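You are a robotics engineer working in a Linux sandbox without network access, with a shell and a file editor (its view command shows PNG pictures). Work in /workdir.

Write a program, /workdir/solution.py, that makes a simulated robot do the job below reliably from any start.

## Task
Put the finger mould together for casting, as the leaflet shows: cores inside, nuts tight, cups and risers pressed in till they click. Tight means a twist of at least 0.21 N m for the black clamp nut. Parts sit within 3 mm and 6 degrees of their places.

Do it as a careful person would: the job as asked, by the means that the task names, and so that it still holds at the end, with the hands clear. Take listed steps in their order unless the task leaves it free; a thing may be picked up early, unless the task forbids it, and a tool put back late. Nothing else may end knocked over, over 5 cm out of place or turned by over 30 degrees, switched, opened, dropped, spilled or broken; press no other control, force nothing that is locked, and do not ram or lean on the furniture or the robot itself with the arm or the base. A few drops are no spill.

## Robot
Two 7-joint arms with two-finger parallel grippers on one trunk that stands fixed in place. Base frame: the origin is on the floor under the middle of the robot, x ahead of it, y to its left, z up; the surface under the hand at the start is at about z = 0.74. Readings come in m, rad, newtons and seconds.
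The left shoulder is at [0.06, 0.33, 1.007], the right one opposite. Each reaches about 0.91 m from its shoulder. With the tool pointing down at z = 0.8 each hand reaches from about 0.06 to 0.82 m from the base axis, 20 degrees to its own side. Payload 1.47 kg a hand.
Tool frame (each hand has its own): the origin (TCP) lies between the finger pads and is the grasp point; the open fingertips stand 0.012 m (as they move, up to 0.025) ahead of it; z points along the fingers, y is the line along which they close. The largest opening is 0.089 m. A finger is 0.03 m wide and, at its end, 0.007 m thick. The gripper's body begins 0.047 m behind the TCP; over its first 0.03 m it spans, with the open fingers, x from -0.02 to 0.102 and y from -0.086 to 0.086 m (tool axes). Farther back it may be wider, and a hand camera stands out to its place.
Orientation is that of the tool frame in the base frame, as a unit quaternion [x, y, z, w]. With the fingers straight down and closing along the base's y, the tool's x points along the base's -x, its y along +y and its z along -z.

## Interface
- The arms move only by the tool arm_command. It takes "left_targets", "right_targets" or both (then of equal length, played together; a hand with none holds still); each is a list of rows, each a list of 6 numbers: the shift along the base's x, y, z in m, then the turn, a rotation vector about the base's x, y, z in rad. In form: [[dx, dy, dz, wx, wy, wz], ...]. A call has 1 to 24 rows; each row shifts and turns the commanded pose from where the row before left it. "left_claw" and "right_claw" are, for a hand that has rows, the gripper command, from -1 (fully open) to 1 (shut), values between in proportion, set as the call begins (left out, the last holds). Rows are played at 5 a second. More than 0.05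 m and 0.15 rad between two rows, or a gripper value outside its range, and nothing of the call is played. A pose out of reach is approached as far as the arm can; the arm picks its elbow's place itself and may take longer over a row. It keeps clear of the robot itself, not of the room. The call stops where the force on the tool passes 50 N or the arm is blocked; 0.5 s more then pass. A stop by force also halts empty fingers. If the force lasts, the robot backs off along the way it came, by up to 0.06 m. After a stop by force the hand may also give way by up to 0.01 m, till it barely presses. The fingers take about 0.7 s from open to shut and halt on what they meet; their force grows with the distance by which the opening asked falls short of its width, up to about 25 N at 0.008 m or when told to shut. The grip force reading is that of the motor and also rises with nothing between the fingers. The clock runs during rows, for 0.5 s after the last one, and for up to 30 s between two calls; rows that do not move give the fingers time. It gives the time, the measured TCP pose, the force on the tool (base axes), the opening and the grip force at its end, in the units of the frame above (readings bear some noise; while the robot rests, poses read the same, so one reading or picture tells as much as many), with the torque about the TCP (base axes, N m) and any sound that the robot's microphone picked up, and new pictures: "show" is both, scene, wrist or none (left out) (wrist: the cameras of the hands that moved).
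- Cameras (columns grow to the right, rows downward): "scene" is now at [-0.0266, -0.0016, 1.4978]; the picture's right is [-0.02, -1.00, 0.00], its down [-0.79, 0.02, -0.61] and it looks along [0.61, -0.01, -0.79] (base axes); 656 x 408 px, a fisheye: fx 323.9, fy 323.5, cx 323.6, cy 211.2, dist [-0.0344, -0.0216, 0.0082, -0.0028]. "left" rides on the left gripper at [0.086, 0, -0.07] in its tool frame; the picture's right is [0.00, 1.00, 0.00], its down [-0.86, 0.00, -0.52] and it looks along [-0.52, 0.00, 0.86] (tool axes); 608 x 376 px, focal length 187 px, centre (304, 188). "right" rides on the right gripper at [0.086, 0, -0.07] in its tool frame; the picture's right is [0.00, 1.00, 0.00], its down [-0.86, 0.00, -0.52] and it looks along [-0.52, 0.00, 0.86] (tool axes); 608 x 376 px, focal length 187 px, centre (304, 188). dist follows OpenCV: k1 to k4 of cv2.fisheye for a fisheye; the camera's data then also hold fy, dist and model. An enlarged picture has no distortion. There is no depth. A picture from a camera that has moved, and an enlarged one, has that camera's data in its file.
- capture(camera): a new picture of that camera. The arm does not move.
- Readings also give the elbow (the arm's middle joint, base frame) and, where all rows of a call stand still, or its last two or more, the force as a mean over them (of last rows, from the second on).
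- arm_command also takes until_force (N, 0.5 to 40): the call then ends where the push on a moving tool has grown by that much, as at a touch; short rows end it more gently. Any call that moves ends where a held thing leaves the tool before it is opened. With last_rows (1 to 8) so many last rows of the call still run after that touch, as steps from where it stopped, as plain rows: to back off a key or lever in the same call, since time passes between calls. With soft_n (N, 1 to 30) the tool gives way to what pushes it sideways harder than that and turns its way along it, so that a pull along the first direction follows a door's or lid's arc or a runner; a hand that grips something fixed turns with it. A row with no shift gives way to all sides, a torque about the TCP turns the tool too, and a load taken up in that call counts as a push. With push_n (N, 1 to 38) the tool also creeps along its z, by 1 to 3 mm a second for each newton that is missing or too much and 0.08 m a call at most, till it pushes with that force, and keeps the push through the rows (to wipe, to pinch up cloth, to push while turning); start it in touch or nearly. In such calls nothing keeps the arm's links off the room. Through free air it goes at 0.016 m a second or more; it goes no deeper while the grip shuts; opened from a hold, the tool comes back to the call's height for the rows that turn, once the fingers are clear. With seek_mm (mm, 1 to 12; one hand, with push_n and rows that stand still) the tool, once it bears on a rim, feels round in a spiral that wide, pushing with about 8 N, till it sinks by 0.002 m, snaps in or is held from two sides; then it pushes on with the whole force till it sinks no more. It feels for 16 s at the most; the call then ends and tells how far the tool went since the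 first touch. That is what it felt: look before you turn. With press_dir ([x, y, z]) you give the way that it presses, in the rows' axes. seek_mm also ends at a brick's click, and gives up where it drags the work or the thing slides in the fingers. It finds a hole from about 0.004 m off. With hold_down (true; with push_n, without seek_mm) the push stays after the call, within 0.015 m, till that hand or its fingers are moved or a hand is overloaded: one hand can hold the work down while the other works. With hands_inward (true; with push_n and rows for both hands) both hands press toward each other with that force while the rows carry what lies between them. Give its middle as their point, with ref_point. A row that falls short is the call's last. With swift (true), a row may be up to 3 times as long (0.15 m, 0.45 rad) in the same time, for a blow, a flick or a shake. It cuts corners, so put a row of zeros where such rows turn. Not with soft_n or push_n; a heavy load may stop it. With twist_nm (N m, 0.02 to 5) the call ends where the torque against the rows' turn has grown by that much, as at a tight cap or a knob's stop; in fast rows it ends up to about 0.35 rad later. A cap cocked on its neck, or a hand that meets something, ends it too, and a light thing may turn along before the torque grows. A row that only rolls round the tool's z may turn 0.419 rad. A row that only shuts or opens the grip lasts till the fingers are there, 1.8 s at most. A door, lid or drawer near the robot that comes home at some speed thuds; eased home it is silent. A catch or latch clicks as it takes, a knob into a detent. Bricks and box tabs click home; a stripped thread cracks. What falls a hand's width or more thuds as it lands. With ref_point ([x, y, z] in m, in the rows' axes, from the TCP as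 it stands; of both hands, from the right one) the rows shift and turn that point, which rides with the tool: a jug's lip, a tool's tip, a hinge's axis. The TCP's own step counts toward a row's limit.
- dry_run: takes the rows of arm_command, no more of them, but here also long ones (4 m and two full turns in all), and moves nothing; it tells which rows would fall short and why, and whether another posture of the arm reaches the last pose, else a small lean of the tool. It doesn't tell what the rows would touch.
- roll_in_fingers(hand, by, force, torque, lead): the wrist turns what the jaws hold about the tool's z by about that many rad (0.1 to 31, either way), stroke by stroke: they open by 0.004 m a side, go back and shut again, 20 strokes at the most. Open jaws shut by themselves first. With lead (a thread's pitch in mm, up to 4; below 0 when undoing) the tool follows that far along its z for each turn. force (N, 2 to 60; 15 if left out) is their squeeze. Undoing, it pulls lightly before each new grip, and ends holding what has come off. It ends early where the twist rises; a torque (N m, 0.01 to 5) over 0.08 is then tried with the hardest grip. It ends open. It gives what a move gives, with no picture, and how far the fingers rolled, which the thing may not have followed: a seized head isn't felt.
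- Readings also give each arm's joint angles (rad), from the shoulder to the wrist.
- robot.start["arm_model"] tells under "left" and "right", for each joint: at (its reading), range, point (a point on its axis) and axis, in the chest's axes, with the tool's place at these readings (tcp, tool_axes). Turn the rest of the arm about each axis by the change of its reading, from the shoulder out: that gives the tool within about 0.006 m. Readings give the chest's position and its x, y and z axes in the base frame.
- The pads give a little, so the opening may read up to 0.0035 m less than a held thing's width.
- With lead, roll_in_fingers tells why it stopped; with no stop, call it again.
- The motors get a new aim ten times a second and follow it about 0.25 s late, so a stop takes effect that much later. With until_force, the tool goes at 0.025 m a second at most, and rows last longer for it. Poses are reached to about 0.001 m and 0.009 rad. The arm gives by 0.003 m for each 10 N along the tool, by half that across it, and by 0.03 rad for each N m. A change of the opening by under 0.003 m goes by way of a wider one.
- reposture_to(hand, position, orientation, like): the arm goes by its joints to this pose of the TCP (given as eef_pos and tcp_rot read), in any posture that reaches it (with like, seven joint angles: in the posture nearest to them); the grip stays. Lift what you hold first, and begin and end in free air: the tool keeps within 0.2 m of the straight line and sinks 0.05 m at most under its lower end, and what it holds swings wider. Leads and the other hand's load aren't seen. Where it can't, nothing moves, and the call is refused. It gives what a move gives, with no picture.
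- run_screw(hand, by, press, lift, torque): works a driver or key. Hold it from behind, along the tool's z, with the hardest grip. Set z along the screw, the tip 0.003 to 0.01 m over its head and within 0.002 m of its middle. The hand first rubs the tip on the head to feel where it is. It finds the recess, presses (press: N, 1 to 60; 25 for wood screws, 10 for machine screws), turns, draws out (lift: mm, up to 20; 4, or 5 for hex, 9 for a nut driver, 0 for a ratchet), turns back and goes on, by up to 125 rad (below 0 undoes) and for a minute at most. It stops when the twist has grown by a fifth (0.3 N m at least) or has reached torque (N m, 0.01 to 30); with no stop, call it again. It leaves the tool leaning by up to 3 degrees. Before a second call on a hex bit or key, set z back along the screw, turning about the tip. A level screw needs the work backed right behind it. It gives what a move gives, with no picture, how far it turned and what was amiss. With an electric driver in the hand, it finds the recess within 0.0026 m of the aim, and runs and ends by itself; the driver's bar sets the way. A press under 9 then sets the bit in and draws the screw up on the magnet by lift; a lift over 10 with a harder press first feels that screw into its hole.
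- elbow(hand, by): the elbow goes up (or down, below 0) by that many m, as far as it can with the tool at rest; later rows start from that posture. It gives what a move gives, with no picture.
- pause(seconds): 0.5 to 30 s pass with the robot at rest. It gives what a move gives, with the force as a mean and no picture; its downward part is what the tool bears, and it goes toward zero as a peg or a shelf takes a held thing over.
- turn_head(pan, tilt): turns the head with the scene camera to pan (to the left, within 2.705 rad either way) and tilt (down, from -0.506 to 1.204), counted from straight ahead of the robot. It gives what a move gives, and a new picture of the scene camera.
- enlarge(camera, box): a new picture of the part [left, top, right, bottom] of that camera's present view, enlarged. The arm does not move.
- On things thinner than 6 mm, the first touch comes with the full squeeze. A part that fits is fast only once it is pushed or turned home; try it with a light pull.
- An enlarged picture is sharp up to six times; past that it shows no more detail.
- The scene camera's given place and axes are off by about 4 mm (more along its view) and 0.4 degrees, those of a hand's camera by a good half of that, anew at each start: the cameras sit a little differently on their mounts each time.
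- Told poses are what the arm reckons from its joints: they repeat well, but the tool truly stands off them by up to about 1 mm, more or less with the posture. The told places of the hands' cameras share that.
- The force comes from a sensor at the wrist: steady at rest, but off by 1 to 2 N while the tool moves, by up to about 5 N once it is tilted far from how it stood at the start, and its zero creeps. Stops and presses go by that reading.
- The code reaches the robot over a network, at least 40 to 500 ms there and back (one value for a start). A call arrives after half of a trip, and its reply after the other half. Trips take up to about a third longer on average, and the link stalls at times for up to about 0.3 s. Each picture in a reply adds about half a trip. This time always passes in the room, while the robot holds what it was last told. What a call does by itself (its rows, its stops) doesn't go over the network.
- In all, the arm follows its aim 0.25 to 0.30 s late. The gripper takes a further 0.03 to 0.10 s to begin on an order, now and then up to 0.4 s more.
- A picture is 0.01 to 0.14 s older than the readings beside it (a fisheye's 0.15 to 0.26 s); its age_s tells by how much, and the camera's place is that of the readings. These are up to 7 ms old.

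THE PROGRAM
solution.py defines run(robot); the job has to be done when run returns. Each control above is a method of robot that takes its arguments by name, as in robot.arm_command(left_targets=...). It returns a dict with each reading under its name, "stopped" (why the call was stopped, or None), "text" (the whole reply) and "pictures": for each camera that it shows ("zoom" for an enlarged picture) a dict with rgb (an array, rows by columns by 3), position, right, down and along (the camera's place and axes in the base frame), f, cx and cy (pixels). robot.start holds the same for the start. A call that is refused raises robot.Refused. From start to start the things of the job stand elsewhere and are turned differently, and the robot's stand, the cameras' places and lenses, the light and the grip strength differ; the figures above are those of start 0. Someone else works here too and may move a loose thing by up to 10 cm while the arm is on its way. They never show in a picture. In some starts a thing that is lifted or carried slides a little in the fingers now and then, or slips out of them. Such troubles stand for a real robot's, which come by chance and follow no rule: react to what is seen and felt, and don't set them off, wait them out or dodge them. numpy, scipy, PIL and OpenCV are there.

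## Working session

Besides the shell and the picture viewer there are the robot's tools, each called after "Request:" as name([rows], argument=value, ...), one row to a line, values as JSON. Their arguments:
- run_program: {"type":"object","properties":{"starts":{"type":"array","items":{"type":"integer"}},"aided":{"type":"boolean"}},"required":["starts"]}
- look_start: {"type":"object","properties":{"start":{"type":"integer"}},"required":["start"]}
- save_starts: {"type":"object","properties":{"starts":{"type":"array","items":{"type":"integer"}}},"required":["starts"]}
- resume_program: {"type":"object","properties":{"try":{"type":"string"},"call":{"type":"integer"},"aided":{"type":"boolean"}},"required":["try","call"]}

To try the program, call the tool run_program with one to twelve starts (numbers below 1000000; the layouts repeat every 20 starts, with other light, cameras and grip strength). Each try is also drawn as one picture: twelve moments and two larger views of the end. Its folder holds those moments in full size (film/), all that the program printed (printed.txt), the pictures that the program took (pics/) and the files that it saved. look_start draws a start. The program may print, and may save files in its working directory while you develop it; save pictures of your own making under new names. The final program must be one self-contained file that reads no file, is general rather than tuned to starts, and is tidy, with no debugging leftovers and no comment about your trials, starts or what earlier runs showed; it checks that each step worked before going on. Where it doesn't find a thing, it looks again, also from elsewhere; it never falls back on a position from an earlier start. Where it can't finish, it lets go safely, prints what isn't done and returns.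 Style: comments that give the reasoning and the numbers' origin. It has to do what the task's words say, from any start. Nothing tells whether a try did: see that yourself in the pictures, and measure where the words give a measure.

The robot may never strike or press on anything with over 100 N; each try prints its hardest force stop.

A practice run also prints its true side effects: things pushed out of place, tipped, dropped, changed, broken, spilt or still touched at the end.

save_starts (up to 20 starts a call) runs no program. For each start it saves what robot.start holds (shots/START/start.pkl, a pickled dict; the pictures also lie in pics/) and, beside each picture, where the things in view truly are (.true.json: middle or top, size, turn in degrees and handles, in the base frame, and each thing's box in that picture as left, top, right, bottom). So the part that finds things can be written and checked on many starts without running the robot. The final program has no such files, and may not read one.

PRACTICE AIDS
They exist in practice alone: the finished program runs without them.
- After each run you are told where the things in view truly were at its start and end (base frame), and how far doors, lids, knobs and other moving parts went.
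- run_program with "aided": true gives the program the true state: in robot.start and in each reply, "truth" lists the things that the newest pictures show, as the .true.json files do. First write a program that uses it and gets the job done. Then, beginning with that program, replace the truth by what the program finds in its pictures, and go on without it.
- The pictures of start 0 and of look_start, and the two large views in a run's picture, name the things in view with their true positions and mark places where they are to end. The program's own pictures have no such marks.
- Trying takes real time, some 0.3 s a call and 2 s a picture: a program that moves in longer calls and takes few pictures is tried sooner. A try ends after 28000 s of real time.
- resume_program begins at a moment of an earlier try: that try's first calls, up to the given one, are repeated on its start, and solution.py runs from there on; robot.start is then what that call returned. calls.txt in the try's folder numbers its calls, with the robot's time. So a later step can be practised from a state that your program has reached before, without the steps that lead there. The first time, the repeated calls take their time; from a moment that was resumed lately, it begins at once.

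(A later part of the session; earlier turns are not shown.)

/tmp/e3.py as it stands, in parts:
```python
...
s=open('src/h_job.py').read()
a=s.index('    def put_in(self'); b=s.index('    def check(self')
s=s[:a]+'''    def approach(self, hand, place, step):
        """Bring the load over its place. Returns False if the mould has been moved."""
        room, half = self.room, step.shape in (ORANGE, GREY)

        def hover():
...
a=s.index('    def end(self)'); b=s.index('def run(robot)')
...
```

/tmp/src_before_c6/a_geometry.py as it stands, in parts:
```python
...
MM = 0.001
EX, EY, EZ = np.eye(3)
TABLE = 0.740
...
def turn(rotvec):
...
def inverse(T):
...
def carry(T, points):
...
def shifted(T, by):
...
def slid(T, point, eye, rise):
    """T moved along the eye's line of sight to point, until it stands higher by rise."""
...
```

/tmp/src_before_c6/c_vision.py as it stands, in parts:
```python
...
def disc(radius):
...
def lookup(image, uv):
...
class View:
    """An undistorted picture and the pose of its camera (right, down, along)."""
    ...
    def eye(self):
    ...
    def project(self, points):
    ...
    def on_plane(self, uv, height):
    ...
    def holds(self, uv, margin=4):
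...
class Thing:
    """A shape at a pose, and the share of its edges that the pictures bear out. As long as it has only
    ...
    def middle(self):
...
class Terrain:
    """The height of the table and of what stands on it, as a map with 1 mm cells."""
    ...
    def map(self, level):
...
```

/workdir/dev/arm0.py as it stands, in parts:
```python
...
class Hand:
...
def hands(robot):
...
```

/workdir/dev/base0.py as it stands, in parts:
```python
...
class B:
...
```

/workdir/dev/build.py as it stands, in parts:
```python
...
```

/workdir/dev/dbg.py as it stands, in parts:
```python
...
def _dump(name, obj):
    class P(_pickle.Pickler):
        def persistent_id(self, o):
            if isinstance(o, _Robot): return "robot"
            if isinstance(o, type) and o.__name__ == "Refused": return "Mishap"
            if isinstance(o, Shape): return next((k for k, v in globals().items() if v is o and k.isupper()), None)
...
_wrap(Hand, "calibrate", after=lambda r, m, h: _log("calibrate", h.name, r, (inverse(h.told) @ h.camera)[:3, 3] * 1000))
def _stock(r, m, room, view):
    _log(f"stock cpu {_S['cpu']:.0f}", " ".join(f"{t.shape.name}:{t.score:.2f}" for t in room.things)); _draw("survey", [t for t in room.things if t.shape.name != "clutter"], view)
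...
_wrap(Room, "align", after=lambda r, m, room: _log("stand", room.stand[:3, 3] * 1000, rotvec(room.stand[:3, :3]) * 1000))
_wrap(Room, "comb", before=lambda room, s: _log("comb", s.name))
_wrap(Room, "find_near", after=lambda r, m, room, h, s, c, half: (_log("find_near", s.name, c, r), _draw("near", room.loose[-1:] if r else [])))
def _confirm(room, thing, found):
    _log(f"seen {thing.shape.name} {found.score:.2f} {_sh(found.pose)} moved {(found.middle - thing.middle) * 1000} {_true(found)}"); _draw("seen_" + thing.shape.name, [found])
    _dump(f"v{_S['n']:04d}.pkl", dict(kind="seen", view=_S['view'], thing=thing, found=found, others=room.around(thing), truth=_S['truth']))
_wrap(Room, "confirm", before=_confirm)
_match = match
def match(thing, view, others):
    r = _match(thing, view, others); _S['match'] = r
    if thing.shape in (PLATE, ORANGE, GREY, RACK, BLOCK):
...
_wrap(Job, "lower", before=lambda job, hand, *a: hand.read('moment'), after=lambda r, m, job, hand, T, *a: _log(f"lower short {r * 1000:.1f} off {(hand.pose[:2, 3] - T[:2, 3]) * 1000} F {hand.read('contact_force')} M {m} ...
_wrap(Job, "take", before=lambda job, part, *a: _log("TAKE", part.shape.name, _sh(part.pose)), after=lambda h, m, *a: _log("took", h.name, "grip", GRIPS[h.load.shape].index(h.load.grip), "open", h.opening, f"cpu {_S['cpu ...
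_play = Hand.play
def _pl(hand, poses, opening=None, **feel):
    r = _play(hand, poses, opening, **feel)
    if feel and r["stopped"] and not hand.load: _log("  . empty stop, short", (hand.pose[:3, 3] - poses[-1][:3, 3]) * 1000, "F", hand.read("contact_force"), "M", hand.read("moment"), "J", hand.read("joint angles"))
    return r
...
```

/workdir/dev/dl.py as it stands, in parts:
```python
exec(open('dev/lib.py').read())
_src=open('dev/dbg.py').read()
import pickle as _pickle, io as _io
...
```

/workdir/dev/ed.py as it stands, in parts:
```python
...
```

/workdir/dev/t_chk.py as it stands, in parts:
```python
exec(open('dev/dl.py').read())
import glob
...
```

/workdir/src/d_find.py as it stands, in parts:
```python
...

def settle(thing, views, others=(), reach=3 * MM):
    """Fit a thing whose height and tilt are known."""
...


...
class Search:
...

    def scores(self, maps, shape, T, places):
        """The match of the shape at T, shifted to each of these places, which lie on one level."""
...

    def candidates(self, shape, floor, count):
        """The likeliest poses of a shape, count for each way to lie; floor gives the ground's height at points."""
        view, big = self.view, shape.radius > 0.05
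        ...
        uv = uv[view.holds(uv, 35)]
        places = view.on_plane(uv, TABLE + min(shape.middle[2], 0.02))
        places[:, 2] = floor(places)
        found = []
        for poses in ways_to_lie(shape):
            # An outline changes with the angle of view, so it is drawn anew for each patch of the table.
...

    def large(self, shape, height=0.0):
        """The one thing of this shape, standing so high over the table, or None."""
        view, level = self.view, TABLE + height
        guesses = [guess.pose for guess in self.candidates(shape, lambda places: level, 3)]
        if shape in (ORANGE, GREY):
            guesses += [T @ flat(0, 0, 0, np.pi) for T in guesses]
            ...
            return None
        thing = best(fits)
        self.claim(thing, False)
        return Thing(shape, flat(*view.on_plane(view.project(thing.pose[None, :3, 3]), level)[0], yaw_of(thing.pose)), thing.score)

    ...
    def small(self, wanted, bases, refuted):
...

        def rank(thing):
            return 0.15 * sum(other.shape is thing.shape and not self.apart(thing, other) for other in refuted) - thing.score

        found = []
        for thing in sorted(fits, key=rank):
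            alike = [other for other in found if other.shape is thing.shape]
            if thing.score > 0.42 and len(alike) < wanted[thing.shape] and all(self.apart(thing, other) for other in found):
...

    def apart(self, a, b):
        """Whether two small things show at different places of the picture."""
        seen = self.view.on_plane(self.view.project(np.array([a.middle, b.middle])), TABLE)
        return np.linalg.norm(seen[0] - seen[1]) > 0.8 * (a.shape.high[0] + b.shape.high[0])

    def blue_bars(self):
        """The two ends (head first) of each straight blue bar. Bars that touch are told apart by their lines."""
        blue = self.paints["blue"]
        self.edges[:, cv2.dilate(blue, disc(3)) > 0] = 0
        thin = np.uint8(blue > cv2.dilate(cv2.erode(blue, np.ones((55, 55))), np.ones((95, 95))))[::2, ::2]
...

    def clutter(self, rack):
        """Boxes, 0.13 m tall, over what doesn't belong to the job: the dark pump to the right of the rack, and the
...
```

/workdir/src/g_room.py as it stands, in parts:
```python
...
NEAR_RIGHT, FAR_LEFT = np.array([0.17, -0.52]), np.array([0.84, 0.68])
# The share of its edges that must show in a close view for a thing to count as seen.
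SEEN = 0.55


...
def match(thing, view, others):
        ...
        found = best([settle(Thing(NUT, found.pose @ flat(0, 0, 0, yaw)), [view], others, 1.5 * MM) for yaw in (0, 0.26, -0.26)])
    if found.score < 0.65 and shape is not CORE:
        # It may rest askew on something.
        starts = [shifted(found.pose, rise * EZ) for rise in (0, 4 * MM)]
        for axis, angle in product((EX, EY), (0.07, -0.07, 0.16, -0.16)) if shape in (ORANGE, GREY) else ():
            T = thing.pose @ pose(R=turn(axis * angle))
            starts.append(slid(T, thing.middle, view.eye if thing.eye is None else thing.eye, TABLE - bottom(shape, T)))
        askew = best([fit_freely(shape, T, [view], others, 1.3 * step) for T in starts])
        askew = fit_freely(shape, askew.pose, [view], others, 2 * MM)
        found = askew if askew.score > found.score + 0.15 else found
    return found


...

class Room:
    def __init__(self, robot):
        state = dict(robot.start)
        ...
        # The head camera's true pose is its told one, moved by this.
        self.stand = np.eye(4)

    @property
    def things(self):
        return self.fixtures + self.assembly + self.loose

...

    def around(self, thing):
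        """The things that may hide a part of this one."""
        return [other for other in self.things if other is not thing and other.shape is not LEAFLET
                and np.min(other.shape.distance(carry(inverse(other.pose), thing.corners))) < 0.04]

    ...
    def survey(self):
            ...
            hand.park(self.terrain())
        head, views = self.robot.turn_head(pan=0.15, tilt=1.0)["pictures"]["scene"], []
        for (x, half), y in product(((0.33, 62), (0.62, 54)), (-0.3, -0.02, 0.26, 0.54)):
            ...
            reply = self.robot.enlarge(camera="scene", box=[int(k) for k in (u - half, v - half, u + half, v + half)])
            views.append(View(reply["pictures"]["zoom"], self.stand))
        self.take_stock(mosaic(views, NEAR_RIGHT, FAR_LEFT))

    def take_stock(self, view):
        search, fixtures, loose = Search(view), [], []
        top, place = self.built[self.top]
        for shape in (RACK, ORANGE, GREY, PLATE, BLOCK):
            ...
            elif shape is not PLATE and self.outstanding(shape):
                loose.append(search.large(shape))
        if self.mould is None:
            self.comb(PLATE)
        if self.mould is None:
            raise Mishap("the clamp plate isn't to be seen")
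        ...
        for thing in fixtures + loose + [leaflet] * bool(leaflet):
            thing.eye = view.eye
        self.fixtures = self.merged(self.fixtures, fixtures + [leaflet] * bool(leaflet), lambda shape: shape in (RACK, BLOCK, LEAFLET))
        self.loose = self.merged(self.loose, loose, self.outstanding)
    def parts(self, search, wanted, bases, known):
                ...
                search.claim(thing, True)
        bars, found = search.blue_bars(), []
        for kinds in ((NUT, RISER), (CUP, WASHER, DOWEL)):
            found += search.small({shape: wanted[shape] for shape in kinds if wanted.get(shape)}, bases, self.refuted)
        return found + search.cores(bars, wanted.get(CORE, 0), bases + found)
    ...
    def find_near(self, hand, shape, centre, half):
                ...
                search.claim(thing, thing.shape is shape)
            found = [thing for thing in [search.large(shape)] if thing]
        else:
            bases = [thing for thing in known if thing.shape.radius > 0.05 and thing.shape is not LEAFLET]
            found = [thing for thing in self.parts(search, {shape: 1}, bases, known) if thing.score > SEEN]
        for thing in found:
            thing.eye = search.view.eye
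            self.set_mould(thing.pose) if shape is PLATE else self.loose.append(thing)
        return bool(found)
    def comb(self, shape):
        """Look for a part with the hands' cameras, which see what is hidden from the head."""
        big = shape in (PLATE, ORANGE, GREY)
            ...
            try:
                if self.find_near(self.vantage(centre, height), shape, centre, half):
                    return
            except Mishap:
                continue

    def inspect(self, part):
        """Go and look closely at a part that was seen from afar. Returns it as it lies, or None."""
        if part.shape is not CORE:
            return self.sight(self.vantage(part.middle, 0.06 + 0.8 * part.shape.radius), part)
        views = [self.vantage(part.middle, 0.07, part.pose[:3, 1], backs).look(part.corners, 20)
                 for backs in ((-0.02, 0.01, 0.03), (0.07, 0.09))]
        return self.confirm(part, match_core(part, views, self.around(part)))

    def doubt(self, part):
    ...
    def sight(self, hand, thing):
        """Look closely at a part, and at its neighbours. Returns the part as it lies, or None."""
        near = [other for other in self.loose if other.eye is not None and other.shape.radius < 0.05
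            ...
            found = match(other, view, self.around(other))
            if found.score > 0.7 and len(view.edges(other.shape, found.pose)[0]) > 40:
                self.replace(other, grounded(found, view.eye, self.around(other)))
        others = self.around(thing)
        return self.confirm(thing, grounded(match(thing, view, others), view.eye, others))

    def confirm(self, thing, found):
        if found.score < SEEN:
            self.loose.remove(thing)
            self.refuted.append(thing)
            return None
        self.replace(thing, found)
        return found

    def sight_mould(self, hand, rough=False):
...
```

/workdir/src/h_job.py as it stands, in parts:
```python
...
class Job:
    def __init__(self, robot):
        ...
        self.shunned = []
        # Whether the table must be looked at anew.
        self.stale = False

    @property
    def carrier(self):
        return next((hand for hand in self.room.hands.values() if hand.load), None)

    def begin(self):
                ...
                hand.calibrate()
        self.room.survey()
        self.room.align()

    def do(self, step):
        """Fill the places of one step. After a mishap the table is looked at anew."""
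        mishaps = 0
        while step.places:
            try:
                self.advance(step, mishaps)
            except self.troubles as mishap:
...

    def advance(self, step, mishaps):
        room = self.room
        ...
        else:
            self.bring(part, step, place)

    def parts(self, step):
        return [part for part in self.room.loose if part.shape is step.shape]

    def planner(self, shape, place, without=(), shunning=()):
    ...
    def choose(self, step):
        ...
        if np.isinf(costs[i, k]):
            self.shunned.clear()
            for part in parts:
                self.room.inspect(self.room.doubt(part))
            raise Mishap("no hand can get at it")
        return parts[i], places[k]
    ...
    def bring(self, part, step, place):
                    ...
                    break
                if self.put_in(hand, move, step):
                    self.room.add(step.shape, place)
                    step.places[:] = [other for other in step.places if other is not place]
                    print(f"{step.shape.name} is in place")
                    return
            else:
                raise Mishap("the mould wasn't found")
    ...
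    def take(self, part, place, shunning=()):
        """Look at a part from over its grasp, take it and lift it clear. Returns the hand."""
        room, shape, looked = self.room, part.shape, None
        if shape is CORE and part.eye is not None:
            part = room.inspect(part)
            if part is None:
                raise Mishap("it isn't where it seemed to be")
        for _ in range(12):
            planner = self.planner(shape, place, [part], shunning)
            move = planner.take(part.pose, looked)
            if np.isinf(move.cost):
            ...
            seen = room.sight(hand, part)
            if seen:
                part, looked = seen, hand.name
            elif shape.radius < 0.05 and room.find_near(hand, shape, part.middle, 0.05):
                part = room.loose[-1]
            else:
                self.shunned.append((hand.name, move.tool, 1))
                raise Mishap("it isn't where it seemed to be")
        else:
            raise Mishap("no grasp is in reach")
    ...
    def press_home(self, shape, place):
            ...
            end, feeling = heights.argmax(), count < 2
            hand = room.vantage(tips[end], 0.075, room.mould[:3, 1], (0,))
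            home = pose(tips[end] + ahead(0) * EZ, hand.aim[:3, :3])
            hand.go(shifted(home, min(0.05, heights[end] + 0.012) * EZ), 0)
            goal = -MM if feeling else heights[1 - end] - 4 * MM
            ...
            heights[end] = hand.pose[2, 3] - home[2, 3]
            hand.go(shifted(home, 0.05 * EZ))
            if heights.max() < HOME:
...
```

```bash
cd /workdir; python3 - <<'E'
import sys; sys.path.insert(0,'dev')
from ed import ed
ed('h','''tips[end], 0.075, room''','''tips[end], 0.09, room''','min(0.05, heights[end] + 0.012)','min(0.065, heights[end] + 0.012)','hand.go(shifted(home, 0.05 * EZ))','hand.go(shifted(home, 0.065 * EZ))')
ed('d','''def settle(thing, views''','''def all_ways(shape):
    """Poses at every slant, for a part that may have fallen onto anything."""
    tilts = np.arange(0, 91 if shape in (DOWEL, WASHER) else 181, 15)
    return [spun(resting(shape, tilt), max(1, round(30 * np.sin(np.radians(tilt))))) for tilt in tilts]


def settle(thing, views''',
'''    def scores(self, maps''','''    def claim_lines(self):
        """A straight edge of over 60 mm is no small part's; two of them would pass for a lying peg."""
        length = 0.06 * self.view.f / (self.view.eye[2] - TABLE)
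        lines = cv2.HoughLinesP(np.uint8(self.edges.max(0) > 128), 1, np.pi / 360, int(0.8 * length), None, length, 2)
        for u, v, u2, v2 in [] if lines is None else lines.reshape(-1, 4).tolist():
            slant = round(np.arctan2(u2 - u, v - v2) * self.SLANTS / np.pi)
            for k in range(slant - 2, slant + 3):
                cv2.line(self.edges[k % self.SLANTS], (u, v), (u2, v2), 0, 5)

    def scores(self, maps''',
'''    def candidates(self, shape, floor, count):
        """The likeliest poses of a shape, count for each way to lie; floor gives the ground's height at points."""''',
'''    def candidates(self, shape, floor, count, ways=ways_to_lie):
        """The likeliest poses of a shape, count for each way to lie; floor gives the ground's height at points."""''',
'''        places = view.on_plane(uv, TABLE + min(shape.middle[2], 0.02))
        places[:, 2] = floor(places)
        found = []
        for poses in ways_to_lie(shape):''','''        # What shows at a pixel may stand on any level that the line of sight passes over.
        places = []
        for level in TABLE + np.arange(0, 0.08, 3 * MM):
            points = view.on_plane(uv, level + min(shape.middle[2], 0.012))
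            points[:, 2] = floor(points)
            places.append(points[np.abs(points[:, 2] - level) < 1.51 * MM])
        places, found = np.vstack(places), []
        for poses in ways(shape):''',
'''    def clutter(self, rack):''','''    def leftovers(self, before, floor):
        """Up to eight points round which edges are dense that nothing explains, the densest first. Edges that the
        earlier search saw too count for little; those of the orange half's cavities, for nothing."""
        edges = self.edges.max(0) * (1 - cv2.erode(self.paints["orange"], disc(3)))
        dense = cv2.blur(edges * np.where(cv2.dilate(before.edges.max(0), disc(3)) > 100, 0.1, 1), (61, 61))
        points = []
        while len(points) < 8 and dense.max() > 3:
            v, u = map(int, np.unravel_index(dense.argmax(), dense.shape))
            ray = self.view.on_plane(np.array([[u, v]]), TABLE + np.arange(0.09, 0, -3 * MM)[:, None])
            points.append(ray[np.argmax(ray[:, 2] < floor(ray) + 9 * MM)])
            cv2.circle(dense, (u, v), 75, 0, -1)
        return points

    def clutter(self, rack):''')
ed('g','''# The share of its edges that must show in a close view for a thing to count as seen.
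SEEN = 0.55
''','''# The share of its edges that must show in a close view for a thing to count as seen. A small part that lies
# otherwise than it seems to can reach 0.7, so one look at it is trusted only beyond that.
SEEN, SURE = 0.55, 0.74
''',
'''class Room:
''','''def match_anyhow(shape, point, views, others, guesses=()):
    """Find a small part that lies within 40 mm of a point, at any slant and height. It is looked for in the second
    view, which is from above; the first, slanted one tells its height. Returns the best fit, however bad."""
    slanted, above = views
    centre, half = above.on_plane(above.project(point[None]), TABLE)[0, :2], 0.06 * (above.eye[2] - TABLE) / (above.eye[2] - point[2])
    search, painted = Search(mosaic([above], centre - half, centre + half)), paints(above.rgb)[shape.paint]
    for other in others:
        search.claim(other, False)
    likeliest = sorted(search.candidates(shape, Terrain(others).under, 2, all_ways), key=lambda guess: -guess.score)

    def weighed(thing):
        # A fit counts for less if it is mostly hidden or of another colour, and for nothing on a known part.
        shown = len(above.edges(shape, thing.pose, others)[0]) / len(shape.outline(carry(inverse(thing.pose), above.eye))[0])
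        colour = lookup(painted, above.project(carry(thing.pose, shape.body))[None]).mean()
        known = any(np.linalg.norm(other.middle - thing.middle) < 8 * MM for other in others)
        return Thing(shape, thing.pose, thing.score * min(1, shown / 0.5) * min(1, colour / 0.3) * (not known))

    firsts = [weighed(fit_freely(shape, guess.pose, [above], others)) for guess in [*guesses, *likeliest[:12]]]
    fits = [Thing(shape, pose(point), 0)]
    for first in sorted(firsts, key=lambda thing: -thing.score)[:4]:
        starts = [slid(first.pose, first.middle, above.eye, rise) for rise in np.arange(-18, 19, 6) * MM]
        joint = best([fit_freely(shape, T, views, others) for T in starts])
        fits.append(weighed(fit_freely(shape, joint.pose, views, others, 1.5 * MM)))
    return grounded(best(fits), above.eye, others)


class Room:
''',
'''        self.stand = np.eye(4)

''','''        self.stand = np.eye(4)
        # The pictures of the first survey, and the search in the latest.
        self.first, self.search = None, None

''',
'''        head, views = self.robot.turn_head(pan=0.15, tilt=1.0)["pictures"]["scene"], []''','''        head, pictures = self.robot.turn_head(pan=0.15, tilt=1.0)["pictures"]["scene"], []''',
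'''            views.append(View(reply["pictures"]["zoom"], self.stand))
        self.take_stock(mosaic(views, NEAR_RIGHT, FAR_LEFT))

    def take_stock(self, view):
        search, fixtures, loose = Search(view), [], []
''','''            pictures.append(reply["pictures"]["zoom"])
        self.first, self.search = self.first or pictures, self.search_table(pictures)
        self.take_stock(self.search)

    def search_table(self, pictures):
        return Search(mosaic([View(picture, self.stand) for picture in pictures], NEAR_RIGHT, FAR_LEFT))

    def take_stock(self, search):
        fixtures, loose = [], []
''',
'''            thing.eye = view.eye
        self.fixtures''','''            thing.eye = search.view.eye
        self.fixtures''',
'''        if self.mould is None:
            self.comb(PLATE)
''','''        if self.mould is None:
            any(self.comb(PLATE))
''',
'''        bars, found = search.blue_bars(), []
''','''        bars, found = search.blue_bars(), []
        search.claim_lines()
''',
'''            found = [thing for thing in self.parts(search, {shape: 1}, bases, known) if thing.score > SEEN]''',
'''            found = self.parts(search, {shape: 1}, bases, known)''',
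'''        """Look for a part with the hands' cameras, which see what is hidden from the head."""''',
'''        """Look for a part with the hands' cameras, which see what is hidden from the head. Yields after each look."""''',
'''                if self.find_near(self.vantage(centre, height), shape, centre, half):
                    return
            except Mishap:
                continue

    def inspect(self, part):
        """Go and look closely at a part that was seen from afar. Returns it as it lies, or None."""
        if part.shape is not CORE:
            return self.sight(self.vantage(part.middle, 0.06 + 0.8 * part.shape.radius), part)
        views = [self.vantage(part.middle, 0.07, part.pose[:3, 1], backs).look(part.corners, 20)
                 for backs in ((-0.02, 0.01, 0.03), (0.07, 0.09))]
        return self.confirm(part, match_core(part, views, self.around(part)))
''','''                yield self.find_near(self.vantage(centre, height), shape, centre, half)
            except Mishap:
                continue

    def hunt(self, shape):
        """Make sure of all loose parts of one kind. A missing one is looked for wherever something new shows in the
        last survey, then all over the table."""
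        def complete():
            for part in [part for part in self.loose if part.shape is shape and part.eye is not None]:
                try:
                    self.inspect(part)
                except Mishap:
                    self.refute(part)
            return sum(part.shape is shape for part in self.loose) >= self.outstanding(shape)

        if complete():
            return
        for point in self.search.leftovers(self.search_table(self.first), self.terrain().under) if shape.radius < 0.05 else ():
            self.loose.append(self.doubt(Thing(shape, pose(point - shape.middle))))
            if complete():
                return
        any(complete() for _ in self.comb(shape))

    def inspect(self, part):
        """Go and look closely at a part whose pose is in doubt. Returns it as it lies, or None."""
        if part.shape in (ORANGE, GREY):
            return self.confirm(part, self.sight(self.vantage(part.middle, 0.06 + 0.8 * part.shape.radius), part))
        core = part.shape is CORE
        around = part.middle + 0.045 * np.array([EX, -EX, EY, -EY])
        views = [self.vantage(part.middle, 0.07, part.pose[:3, 1] if core else None, backs).look(part.corners if core else around, 20)
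                 for backs in ((-0.02, 0.01, 0.03), (0.07, 0.09))]
        others = self.around(part, 0.04 if core else 0.09)
        return self.confirm(part, match_core(part, views, others) if core else match_anyhow(part.shape, part.middle, views, others, [part]))
''',
'''        """Look closely at a part, and at its neighbours. Returns the part as it lies, or None."""''',
'''        """Look at a part from where the hand is, and at its neighbours. Returns the best fit for the part."""''',
'''            if found.score > 0.7 and len(''','''            if found.score > SURE and len(''',
'''        return self.confirm(thing, grounded(match(thing, view, others), view.eye, others))

    def confirm(self, thing, found):
        if found.score < SEEN:
            self.loose.remove(thing)
            self.refuted.append(thing)
            return None
        self.replace(thing, found)
        return found
''','''        return grounded(match(thing, view, others), view.eye, others)

    def confirm(self, thing, found):
        """Put a close fit in a part's stead, if it is good enough. Returns it, or None."""
        if found.score < SEEN:
            return self.refute(thing)
        self.replace(thing, found)
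        return found

    def refute(self, thing):
        self.loose.remove(thing)
        self.refuted.append(thing)
''',
'''    def around(self, thing):''','''    def around(self, thing, within=0.04):''','''thing.corners))) < 0.04]''','''thing.corners))) < within]''')
ed('h','''        # Whether the table must be looked at anew.
        self.stale = False
''','''        # After a mishap the table must be looked at anew, above all for the kind of part last handled.
        self.stale, self.handled = False, None
''','''                self.advance(step, mishaps)''','''                self.advance(step)''',
'''    def advance(self, step, mishaps):''','''    def advance(self, step):''',
'''            self.stale = False
            room.survey()
        if not self.parts(step) or mishaps % 4 == 3:
            room.comb(step.shape)
''','''            room.survey()
            if self.stale and self.handled not in (None, step.shape):
                room.hunt(self.handled)
            if self.stale or not self.parts(step):
                room.hunt(step.shape)
            self.stale = False
''',
'''        room, shape, looked = self.room, part.shape, None
        if shape is CORE and part.eye is not None:
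            part = room.inspect(part)
            if part is None:
                raise Mishap("it isn't where it seemed to be")
        for _ in range(12):
''','''        room, shape, looked = self.room, part.shape, None
        self.handled, inspected = shape, False
        for _ in range(12):
            if shape is CORE and part.eye is not None or part.score < SEEN:
                part, inspected = room.inspect(part), True
                if part is None:
                    raise Mishap("it isn't where it seemed to be")
''',
'''            if seen:
                part, looked = seen, hand.name
            elif shape.radius < 0.05 and room.find_near(hand, shape, part.middle, 0.05):
                part = room.loose[-1]
            else:
                self.shunned.append((hand.name, move.tool, 1))
                raise Mishap("it isn't where it seemed to be")
''','''            if seen.score > (SEEN if inspected or shape.radius > 0.05 else SURE):
                part, looked = room.confirm(part, seen), hand.name
            elif inspected:
                self.shunned.append((hand.name, move.tool, 3))
                raise Mishap("it can't be seen from over its grasp")
            else:
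                part.score = 0
''',
'''            if shape is CORE and part.eye is not None or part.score < SEEN:''','''            if shape is CORE and part.eye is not None or not part.score:''',
'''            self.shunned.clear()
            for part in parts:
                self.room.inspect(self.room.doubt(part))
''','''            self.shunned.clear()
            for part in parts:
                self.room.doubt(part)
''')
E
sed -n '/def take(self, part, place/,/no grasp is in reach/p' src/h_job.py
```

```text
    def take(self, part, place, shunning=()):
        """Look at a part from over its grasp, take it and lift it clear. Returns the hand."""
        room, shape, looked = self.room, part.shape, None
        self.handled, inspected = shape, False
        for _ in range(12):
            if shape is CORE and part.eye is not None or not part.score:
                part, inspected = room.inspect(part), True
                if part is None:
                    raise Mishap("it isn't where it seemed to be")
            planner = self.planner(shape, place, [part], shunning)
            move = planner.take(part.pose, looked)
            if np.isinf(move.cost):
                raise Mishap("no hand can get at it")
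            hand = room.use(move.hand)
            if not self.reachable(hand, move, planner.put(move.hand, move.grip)):
                continue
            if looked == hand.name:
                break
            hand.travel(hand.above(move.tool, 0.05, room.terrain()), room.terrain(), OPEN)
            seen = room.sight(hand, part)
            if seen.score > (SEEN if inspected or shape.radius > 0.05 else SURE):
                part, looked = room.confirm(part, seen), hand.name
            elif inspected:
                self.shunned.append((hand.name, move.tool, 3))
                raise Mishap("it can't be seen from over its grasp")
            else:
                part.score = 0
        else:
            raise Mishap("no grasp is in reach")
```

```bash
cd /workdir; python3 - <<'E'
import sys; sys.path.insert(0,'dev')
from ed import ed
ed('h','''        self.handled, inspected = shape, False
        for _ in range(12):
            if shape is CORE and part.eye is not None or not part.score:
                part, inspected = room.inspect(part), True
''','''        self.handled, unsure, inspected = shape, shape is CORE and part.eye is not None, False
        for _ in range(12):
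            if unsure:
                part, unsure, inspected = room.inspect(part), False, True
''','''                part.score = 0
''','''                unsure = True
''',
'''        if part.shape in (ORANGE, GREY):
            # A half hides what is under it, so the mould is looked at beforehand, by the hand that will bring it.
''','''        half, off = part.shape in (ORANGE, GREY), np.linalg.norm((part.pose - self.room.mould @ place)[:2, 3])
        if half and off < 4 * MM and self.press_home(part.shape, place):
            # It has fallen onto the studs.
            self.room.loose.remove(part)
            return
        if half and off > 0.12:
            # A half hides what is under it, so the mould is looked at beforehand, by the hand that will bring it.
''','''                if self.put_in(hand, move, step):
                    self.room.add(step.shape, place)
                    step.places[:] = [other for other in step.places if other is not place]
                    print(f"{step.shape.name} is in place")
                    return
''','''                if self.put_in(hand, move, step):
                    return
''','''            self.bring(part, step, place)
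''','''            self.bring(part, step, place)
            room.add(step.shape, place)
            step.places[:] = [other for other in step.places if other is not place]
            print(f"{step.shape.name} is in place")
''')
ed('g','''    if found.score < 0.65 and shape is not CORE:
        # It may rest askew on something.
        starts = [shifted(found.pose, rise * EZ) for rise in (0, 4 * MM)]
        for axis, angle in product((EX, EY), (0.07, -0.07, 0.16, -0.16)) if shape in (ORANGE, GREY) else ():
            T = thing.pose @ pose(R=turn(axis * angle))
            starts.append(slid(T, thing.middle, view.eye if thing.eye is None else thing.eye, TABLE - bottom(shape, T)))
        askew = best([fit_freely(shape, T, [view], others, 1.3 * step) for T in starts])
        askew = fit_freely(shape, askew.pose, [view], others, 2 * MM)
        found = askew if askew.score > found.score + 0.15 else found
    return found
''','''    return found


def exposed(thing, view, others):
    """The thing with its score lowered if others hide most of it: a few edges can be matched anywhere."""
    free, all_in_view = (len(view.edges(thing.shape, thing.pose, hiding)[0]) for hiding in (others, ()))
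    return Thing(thing.shape, thing.pose, thing.score * min(1, 2.5 * free / max(all_in_view, 1)))


def match_half(half, view, others):
    """Fit a half that may have fallen onto other things: at any slant up to 0.3 rad, and up to 60 mm higher along
    the line on which it was seen."""
    shape, eye = half.shape, view.eye if half.eye is None else half.eye
    slants = [pose(R=turn(axis * angle)) for axis, angle in product((EX, EY), (0.08, -0.08, 0.18, -0.18, 0.3, -0.3))]
    fits = [exposed(match(half, view, others), view, others)]
    for rise in np.arange(0, 61, 10) * MM:
        if best(fits).score < 0.85:
            starts = [slid(T, half.middle, eye, TABLE + rise - bottom(shape, T)) for T in [half.pose, *(half.pose @ slants)]]
            askew = best([exposed(fit_freely(shape, T, [view], others, 8 * MM), view, others) for T in starts])
            fits.append(exposed(fit_freely(shape, askew.pose, [view], others, 2 * MM), view, others))
    return best(fits) if best(fits).score > fits[0].score + 0.08 else fits[0]
''',
'''        # A fit counts for less if it is mostly hidden or of another colour, and for nothing on a known part.
        shown = len(above.edges(shape, thing.pose, others)[0]) / len(shape.outline(carry(inverse(thing.pose), above.eye))[0])
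        colour = lookup(painted, above.project(carry(thing.pose, shape.body))[None]).mean()
        known = any(np.linalg.norm(other.middle - thing.middle) < 8 * MM for other in others)
        return Thing(shape, thing.pose, thing.score * min(1, shown / 0.5) * min(1, colour / 0.3) * (not known))
''','''        # A fit counts for less if it is of another colour or partly out of the picture, and for nothing on a known part.
        body = above.project(carry(thing.pose, shape.body))
        share = min(1, lookup(painted, body[None]).mean() / 0.3) * above.holds(body).mean()
        known = any(np.linalg.norm(other.middle - thing.middle) < 8 * MM for other in others)
        return exposed(Thing(shape, thing.pose, thing.score * share * (not known)), above, others)
''',
'''self.vantage(part.middle, 0.06 + 0.8 * part.shape.radius), part))''','''self.vantage(part.middle, 0.17), part))''',
'''        return grounded(match(thing, view, others), view.eye, others)
''','''        found = match_half(thing, view, others) if thing.shape in (ORANGE, GREY) else exposed(match(thing, view, others), view, others)
        return grounded(found, view.eye, others)
''',
'''                loose.append(search.large(shape))''','''                loose.append(search.large(shape, 0, self.refuted))''',
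'''[search.large(shape)] if thing]''','''[search.large(shape, 0, self.refuted)] if thing]''')
ed('d','''    def large(self, shape, height=0.0):
        """The one thing of this shape, standing so high over the table, or None."""
        view, level = self.view, TABLE + height
        guesses = [guess.pose for guess in self.candidates(shape, lambda places: level, 3)]
''','''    def large(self, shape, height=0.0, refuted=()):
        """The one thing of this shape, standing so high over the table, or None."""
        view, level = self.view, TABLE + height
        guesses = [guess.pose for guess in self.candidates(shape, lambda places: level, 3)]
''','''        thing = best(fits)
        self.claim(thing, False)
''','''        thing = min(fits, key=lambda thing: self.rank(thing, refuted))
        self.claim(thing, False)
''','''
        def rank(thing):
            return 0.15 * sum(other.shape is thing.shape and not self.apart(thing, other) for other in refuted) - thing.score

        found = []
        for thing in sorted(fits, key=rank):''','''        found = []
        for thing in sorted(fits, key=lambda thing: self.rank(thing, refuted)):''',
'''    def apart(self, a, b):
        """Whether two small things show at different places of the picture."""
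        seen = self.view.on_plane(self.view.project(np.array([a.middle, b.middle])), TABLE)
        return np.linalg.norm(seen[0] - seen[1]) > 0.8 * (a.shape.high[0] + b.shape.high[0])
''','''    def apart(self, a, b):
        """Whether two things show at different places of the picture."""
        seen = self.view.on_plane(self.view.project(np.array([a.middle, b.middle])), TABLE)
        return np.linalg.norm(seen[0] - seen[1]) > min(0.03, 0.8 * (a.shape.high[0] + b.shape.high[0]))

    def rank(self, thing, refuted):
        """Good fits come first, but not where a close look has already found nothing."""
        return 0.15 * sum(other.shape is thing.shape and not self.apart(thing, other) for other in refuted) - thing.score
''')
ed('dev/dbg.py','def _stock(r, m, room, view):','def _stock(r, m, room, search):\n    view = search.view',
'''_wrap(Room, "comb", before=lambda room, s: _log("comb", s.name))''','''_wrap(Room, "comb", before=lambda room, s: _log("comb", s.name))
_wrap(Room, "hunt", before=lambda room, s: _log("HUNT", s.name))
_wrap(Search, "leftovers", after=lambda r, m, *a: _log("leftovers", np.round(r, 3).tolist()))
_wrap(Job, "press_home", after=lambda r, m, *a: _log("press_home", r))
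_ma = match_anyhow
def match_anyhow(shape, point, views, others, guesses=()):
    c = _time.process_time(); r = _ma(shape, point, views, others, guesses); _log(f"anyhow {r.score:.2f} cpu {_time.process_time() - c:.0f}"); _draw("any_" + shape.name, [r], views[0], others)
    _dump(f"v{_S['n']:04d}a.pkl", dict(kind="any", views=views, point=point, thing=guesses[0], found=r, others=others, truth=_S['truth'])); return r
_wrap(Room, "sight", after=lambda r, m, room, h, t: (_log(f"sight {r.shape.name} {r.score:.2f}"), _draw("sight_" + r.shape.name, [r])) if r.score < SURE else 0)''',
'''    if feel and r["stopped"] and not hand.load: _log("  . empty stop, short", (hand.pose[:3, 3] - poses[-1][:3, 3]) * 1000, "F", hand.read("contact_force"), "M", hand.read("moment"), "J", hand.read("joint angles"))''',
'''    if feel and not hand.load and (r["stopped"] or hand.opening < .003): _log("  . empty, z", round(hand.pose[2, 3] * 1000, 1), "short", (hand.pose[:3, 3] - poses[-1][:3, 3]) * 1000, "F", hand.read("contact_force"))
    if "out of reach" in r["text"]: _log("  . SHORT", [l for l in r["text"].split("\\n") if "out of reach" in l][0][-110:])''',
'''_log("took", h.name,''','''_log("took", h.name, "F", h.read("contact_force"),''',
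'''            if isinstance(o, _Robot): return "robot"''','''            if isinstance(o, _Robot): return "robot"
            if isinstance(o, Search) or isinstance(o, list) and len(o) == 8 and isinstance(o[0], dict) and "rgb" in o[0]: return "_RESUME"''')
E
echo "_RESUME=None" >> dev/dl.py
cat > dev/t_left.py <<'E'
# t_left.py RUN CALL.. : redo the survey that ended at CALL offline; print small finds and leftovers
exec(open('dev/dl.py').read())
run=sys.argv[1]; js=sorted(glob.glob(f'runs/{run}/pics/*.json'))
def pic(j):
    d=json.load(open(j)); d={k:np.array(v) if isinstance(v,list) else v for k,v in d.items()}; d['rgb']=cv2.imread(j[:-5]+'.png')[...,::-1].copy(); return d
zs=[j for j in js if 'true' not in j and 'zoom' in j and json.load(open(j)).get('cy',0)>300]
print(len(js),len(zs),js[20][-30:],list(json.load(open(zs[0]))))
sv=[int(f.split('/d')[-1][:4]) for f in sorted(glob.glob(f'runs/{run}/d*survey.jpg'))]
for c in map(int,sys.argv[2:]):
    k=sv.index(c); job,n=ld([f for f in sorted(glob.glob(f'runs/{run}/s0*.pkl')) if int(f[-8:-4])<c][-1]); room=job.room
    for h in room.hands.values(): h.load=None
    room.first=[pic(j) for j in zs[:8]]; room.refuted=[]; t=time.time(); room.search=room.search_table([pic(j) for j in zs[8*k:8*k+8]]); room.take_stock(room.search)
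    print(c,f'{time.time()-t:.0f}s',[(x.shape.name[:3],x.middle.round(3).tolist(),round(float(x.score),2)) for x in room.loose if x.eye is not None and (x.score<.62 or x.shape is DOWEL)])
    print('   left',np.round(room.search.leftovers(room.search_table(room.first),room.terrain().under),2).tolist())
E
python3 dev/build.py dev/dbg.py dev/stress.py; (python3 dev/t_left.py 022_start36 163 189 & python3 dev/t_left.py 022_start23 90; python3 dev/t_left.py 022_start22 583 936; wait) 2>&1 | cut -c1-400 | tail -20
```

```text
   left [[0.36, 0.02, 0.76], [0.3, 0.01, 0.75], [0.6, 0.23, 0.75], [0.35, 0.18, 0.76], [0.35, 0.05, 0.75], [0.51, 0.23, 0.77], [0.51, 0.18, 0.77], [0.7, 0.41, 0.75]]
322 115 022_start22/pics/036_zoom.json ['position', 'right', 'down', 'along', 'f', 'cx', 'cy', 'age_s']
583 25s []
   left [[0.42, 0.11, 0.79], [0.42, 0.0, 0.79], [0.69, -0.28, 0.75], [0.7, -0.39, 0.75], [0.47, -0.0, 0.79], [0.46, -0.07, 0.75], [0.7, -0.46, 0.75], [0.69, -0.22, 0.75]]
Traceback (most recent call last):
  File "/workdir/dev/t_left.py", line 12, in <module>
    room.first=[pic(j) for j in zs[:8]]; room.refuted=[]; t=time.time(); room.search=room.search_table([pic(j) for j in zs[8*k:8*k+8]]); room.take_stock(room.search)
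                                                                                     ~~~~~~~~~~~~~~~~~^^^^^^^^^^^^^^^^^^^^^^^^^^^^^^^^^
  File "/workdir/src/g_room.py", line 205, in search_table
    return Search(mosaic([View(picture, self.stand) for picture in pictures], NEAR_RIGHT, FAR_LEFT))
                  ~~~~~~^^^^^^^^^^^^^^^^^^^^^^^^^^^^^^^^^^^^^^^^^^^^^^^^^^^^^^^^^^^^^^^^^^^^^^^^^^^
  File "/workdir/src/d_find.py", line 12, in mosaic
    eye = views[0].eye
          ~~~~~^^^
IndexError: list index out of range
281 95 022_start36/pics/037_zoom.json ['position', 'right', 'down', 'along', 'f', 'cx', 'cy', 'age_s']
163 34s [('dow', [0.533, 0.066, 0.755], 0.65), ('dow', [0.273, 0.241, 0.745], 0.64), ('cup', [0.381, 0.25, 0.752], 0.53), ('was', [0.592, 0.065, 0.754], 0.52), ('was', [0.634, 0.037, 0.744], 0.43)]
   left [[0.53, 0.3, 0.75], [0.53, 0.18, 0.77], [0.52, 0.13, 0.77], [0.58, 0.2, 0.77], [0.54, 0.23, 0.76], [0.58, 0.16, 0.77], [0.47, 0.26, 0.75], [0.58, 0.11, 0.77]]
189 43s [('dow', [0.693, 0.108, 0.758], 0.77), ('cup', [0.524, 0.236, 0.762], 0.58), ('dow', [0.564, 0.001, 0.767], 0.54), ('was', [0.403, -0.217, 0.744], 0.49)]
   left [[0.68, 0.27, 0.75], [0.65, 0.3, 0.75], [0.66, 0.09, 0.75], [0.53, 0.07, 0.76], [0.64, -0.51, 0.75], [0.58, 0.29, 0.75], [0.55, -0.21, 0.75], [0.56, -0.51, 0.75]]
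```

```bash
cd /workdir; wc -l src/*.py; ls; ls dev; cat dev/t_left.py; cat dev/t_find.py
```

```text
    92 src/a_geometry.py
   257 src/b_shapes.py
   203 src/c_vision.py
   359 src/d_find.py
   309 src/e_arm.py
   185 src/f_plan.py
   416 src/g_room.py
   469 src/h_job.py
  2290 total
dev
pics
runs
shots
solution.py
src
start0
arm0.py
base0.py
build.py
cal0.pkl
cand0.pkl
cand1.pkl
cand10.pkl
cand11.pkl
cand12.pkl
cand13.pkl
cand14.pkl
cand15.pkl
cand16.pkl
cand17.pkl
cand18.pkl
cand19.pkl
cand2.pkl
cand3.pkl
cand4.pkl
cand5.pkl
cand6.pkl
cand7.pkl
cand8.pkl
cand9.pkl
crop.py
dbg.py
dims.py
dl.py
ds.py
ed.py
found0.pkl
found1.pkl
found10.pkl
found11.pkl
found12.pkl
found13.pkl
found14.pkl
found15.pkl
found16.pkl
found17.pkl
found18.pkl
found19.pkl
found2.pkl
found3.pkl
found4.pkl
found5.pkl
found6.pkl
found7.pkl
found8.pkl
found9.pkl
lg.sh
lib.py
meas.py
mosaic.py
plan_all.sh
pr.sh
resume.py
rows.pkl
sheet.py
stress.py
t_bar.py
t_cand.py
t_cand2.py
t_cand3.py
t_chk.py
t_core.py
t_dim.py
t_dim2.py
t_dim3.py
t_err.py
t_err2.py
t_find.py
t_hand.py
t_hull.py
t_jaw.py
t_leaf.py
t_left.py
t_miss.py
t_mos.py
t_plan.py
t_roll.py
x1.py
x10.py
x2.py
x3.py
x4.py
x5.py
x6.py
x7.py
x8.py
x9.py
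xh.py
# t_left.py RUN CALL.. : redo the survey that ended at CALL offline; print small finds and leftovers
exec(open('dev/dl.py').read())
run=sys.argv[1]; js=sorted(glob.glob(f'runs/{run}/pics/*.json'))
def pic(j):
    d=json.load(open(j)); d={k:np.array(v) if isinstance(v,list) else v for k,v in d.items()}; d['rgb']=cv2.imread(j[:-5]+'.png')[...,::-1].copy(); return d
zs=[j for j in js if 'true' not in j and 'zoom' in j and json.load(open(j)).get('cy',0)>300]
print(len(js),len(zs),js[20][-30:],list(json.load(open(zs[0]))))
sv=[int(f.split('/d')[-1][:4]) for f in sorted(glob.glob(f'runs/{run}/d*survey.jpg'))]
for c in map(int,sys.argv[2:]):
    k=sv.index(c); job,n=ld([f for f in sorted(glob.glob(f'runs/{run}/s0*.pkl')) if int(f[-8:-4])<c][-1]); room=job.room
    for h in room.hands.values(): h.load=None
    room.first=[pic(j) for j in zs[:8]]; room.refuted=[]; t=time.time(); room.search=room.search_table([pic(j) for j in zs[8*k:8*k+8]]); room.take_stock(room.search)
    print(c,f'{time.time()-t:.0f}s',[(x.shape.name[:3],x.middle.round(3).tolist(),round(float(x.score),2)) for x in room.loose if x.eye is not None and (x.score<.62 or x.shape is DOWEL)])
    print('   left',np.round(room.search.leftovers(room.search_table(room.first),room.terrain().under),2).tolist())
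exec(open('dev/lib.py').read())
def tiles(n): return [e['pic'] for e in pickle.load(open(f'runs/{"005" if n<10 else "006"}_start{n}/log.pkl','rb')) if e['tag']=='tile']
def scene(n): return mosaic([View(p) for p in tiles(n)],(0.17,-0.52),(0.84,0.68))
NAMES={'clamp plate':PLATE,'orange mould half':ORANGE,'grey mould half':GREY,'finger core':CORE,'steel dowel':DOWEL,'clamp washer':WASHER,'pouring cup':CUP,'vent riser':RISER,'black clamp nut':NUT}
def truth(n):
    out={}
    for f in glob.glob(f'shots/{n}/pics/*.true.json'):
        d=json.load(open(f))
        for t in (d if isinstance(d,list) else d.get('things',d)):
            if t['name'] in NAMES: out[tuple(t['centre'])]=t
    return list(out.values())
def find_all(v):
    S=Search(v); big=[S.large(s) for s in (RACK,ORANGE,GREY,PLATE,BLOCK)]; big=[S.leaflet(big[3].pose[0,3]+.06)]+big
    cl=S.clutter(big[1]); bars=S.blue_bars(); small=[]
    for w in ({NUT:2,RISER:3},{CUP:3,WASHER:2,DOWEL:2}): small+=S.small(w,big[1:],[])
    return big+small+S.cores(bars,3,big[1:]+small)+cl
if __name__=='__main__':
  for n in map(int,sys.argv[1:]):
    t0=time.time(); v=scene(n); th=find_all(v); t1=time.time()-t0; tr=truth(n)
    pickle.dump([(t.shape.name,t.pose,t.score,t.shape.low,t.shape.high) for t in th],open(f'dev/found{n}.pkl','wb'))
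    pairs=[(t,min([x for x in th if x.shape is NAMES[t['name']]] or [Thing(DOWEL,np.eye(4),0)],key=lambda x:np.linalg.norm(x.middle-t['centre']))) for t in tr]
    A=np.array([[*x.middle[:2],1] for t,x in pairs]); E=np.array([t['centre']-x.middle for t,x in pairs]); ok=(np.linalg.norm(E-np.median(E,0),axis=1)<.008)&np.array([x.shape is not CORE for t,x in pairs])
    r=(E-A@np.linalg.lstsq(A[ok],E[ok],rcond=None)[0])*1000; bad=[]
    for (t,x),e in zip(pairs,r):
        tilt=np.degrees(np.arccos(np.clip(x.pose[2,2],-1,1))); dy=np.degrees(wrap(yaw_of(x.pose)-np.radians(t['yaw'])))
        if np.linalg.norm(e)>(6 if x.shape is CORE else 2.5) or abs(tilt-t['tilt'])>8 or (x.shape in (ORANGE,GREY) and abs(dy)>3): bad.append(f"{x.shape.name}{e.round().astype(int).tolist()} tilt {tilt:.0f}/{t['tilt']} s{x.score:.2f}")
    print(n,f'{t1:.0f}s n={len(th)} off',(np.median(E,0)*1000).round(),'min',{s.name[:3]:round(float(min([x.score for x in th if x.shape is s] or [0])),2) for s in (LEAFLET,RACK,PLATE,NUT,CUP,WASHER,DOWEL,CORE)},bad,[(x.pose[:2,3]-th[4].pose[:2,3]).round(2).tolist() for x in th if x.shape.name=='clutter'],flush=True)
    cv2.imwrite(f'pics/find{n}.jpg',draw(v,th)[...,::-1])
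```

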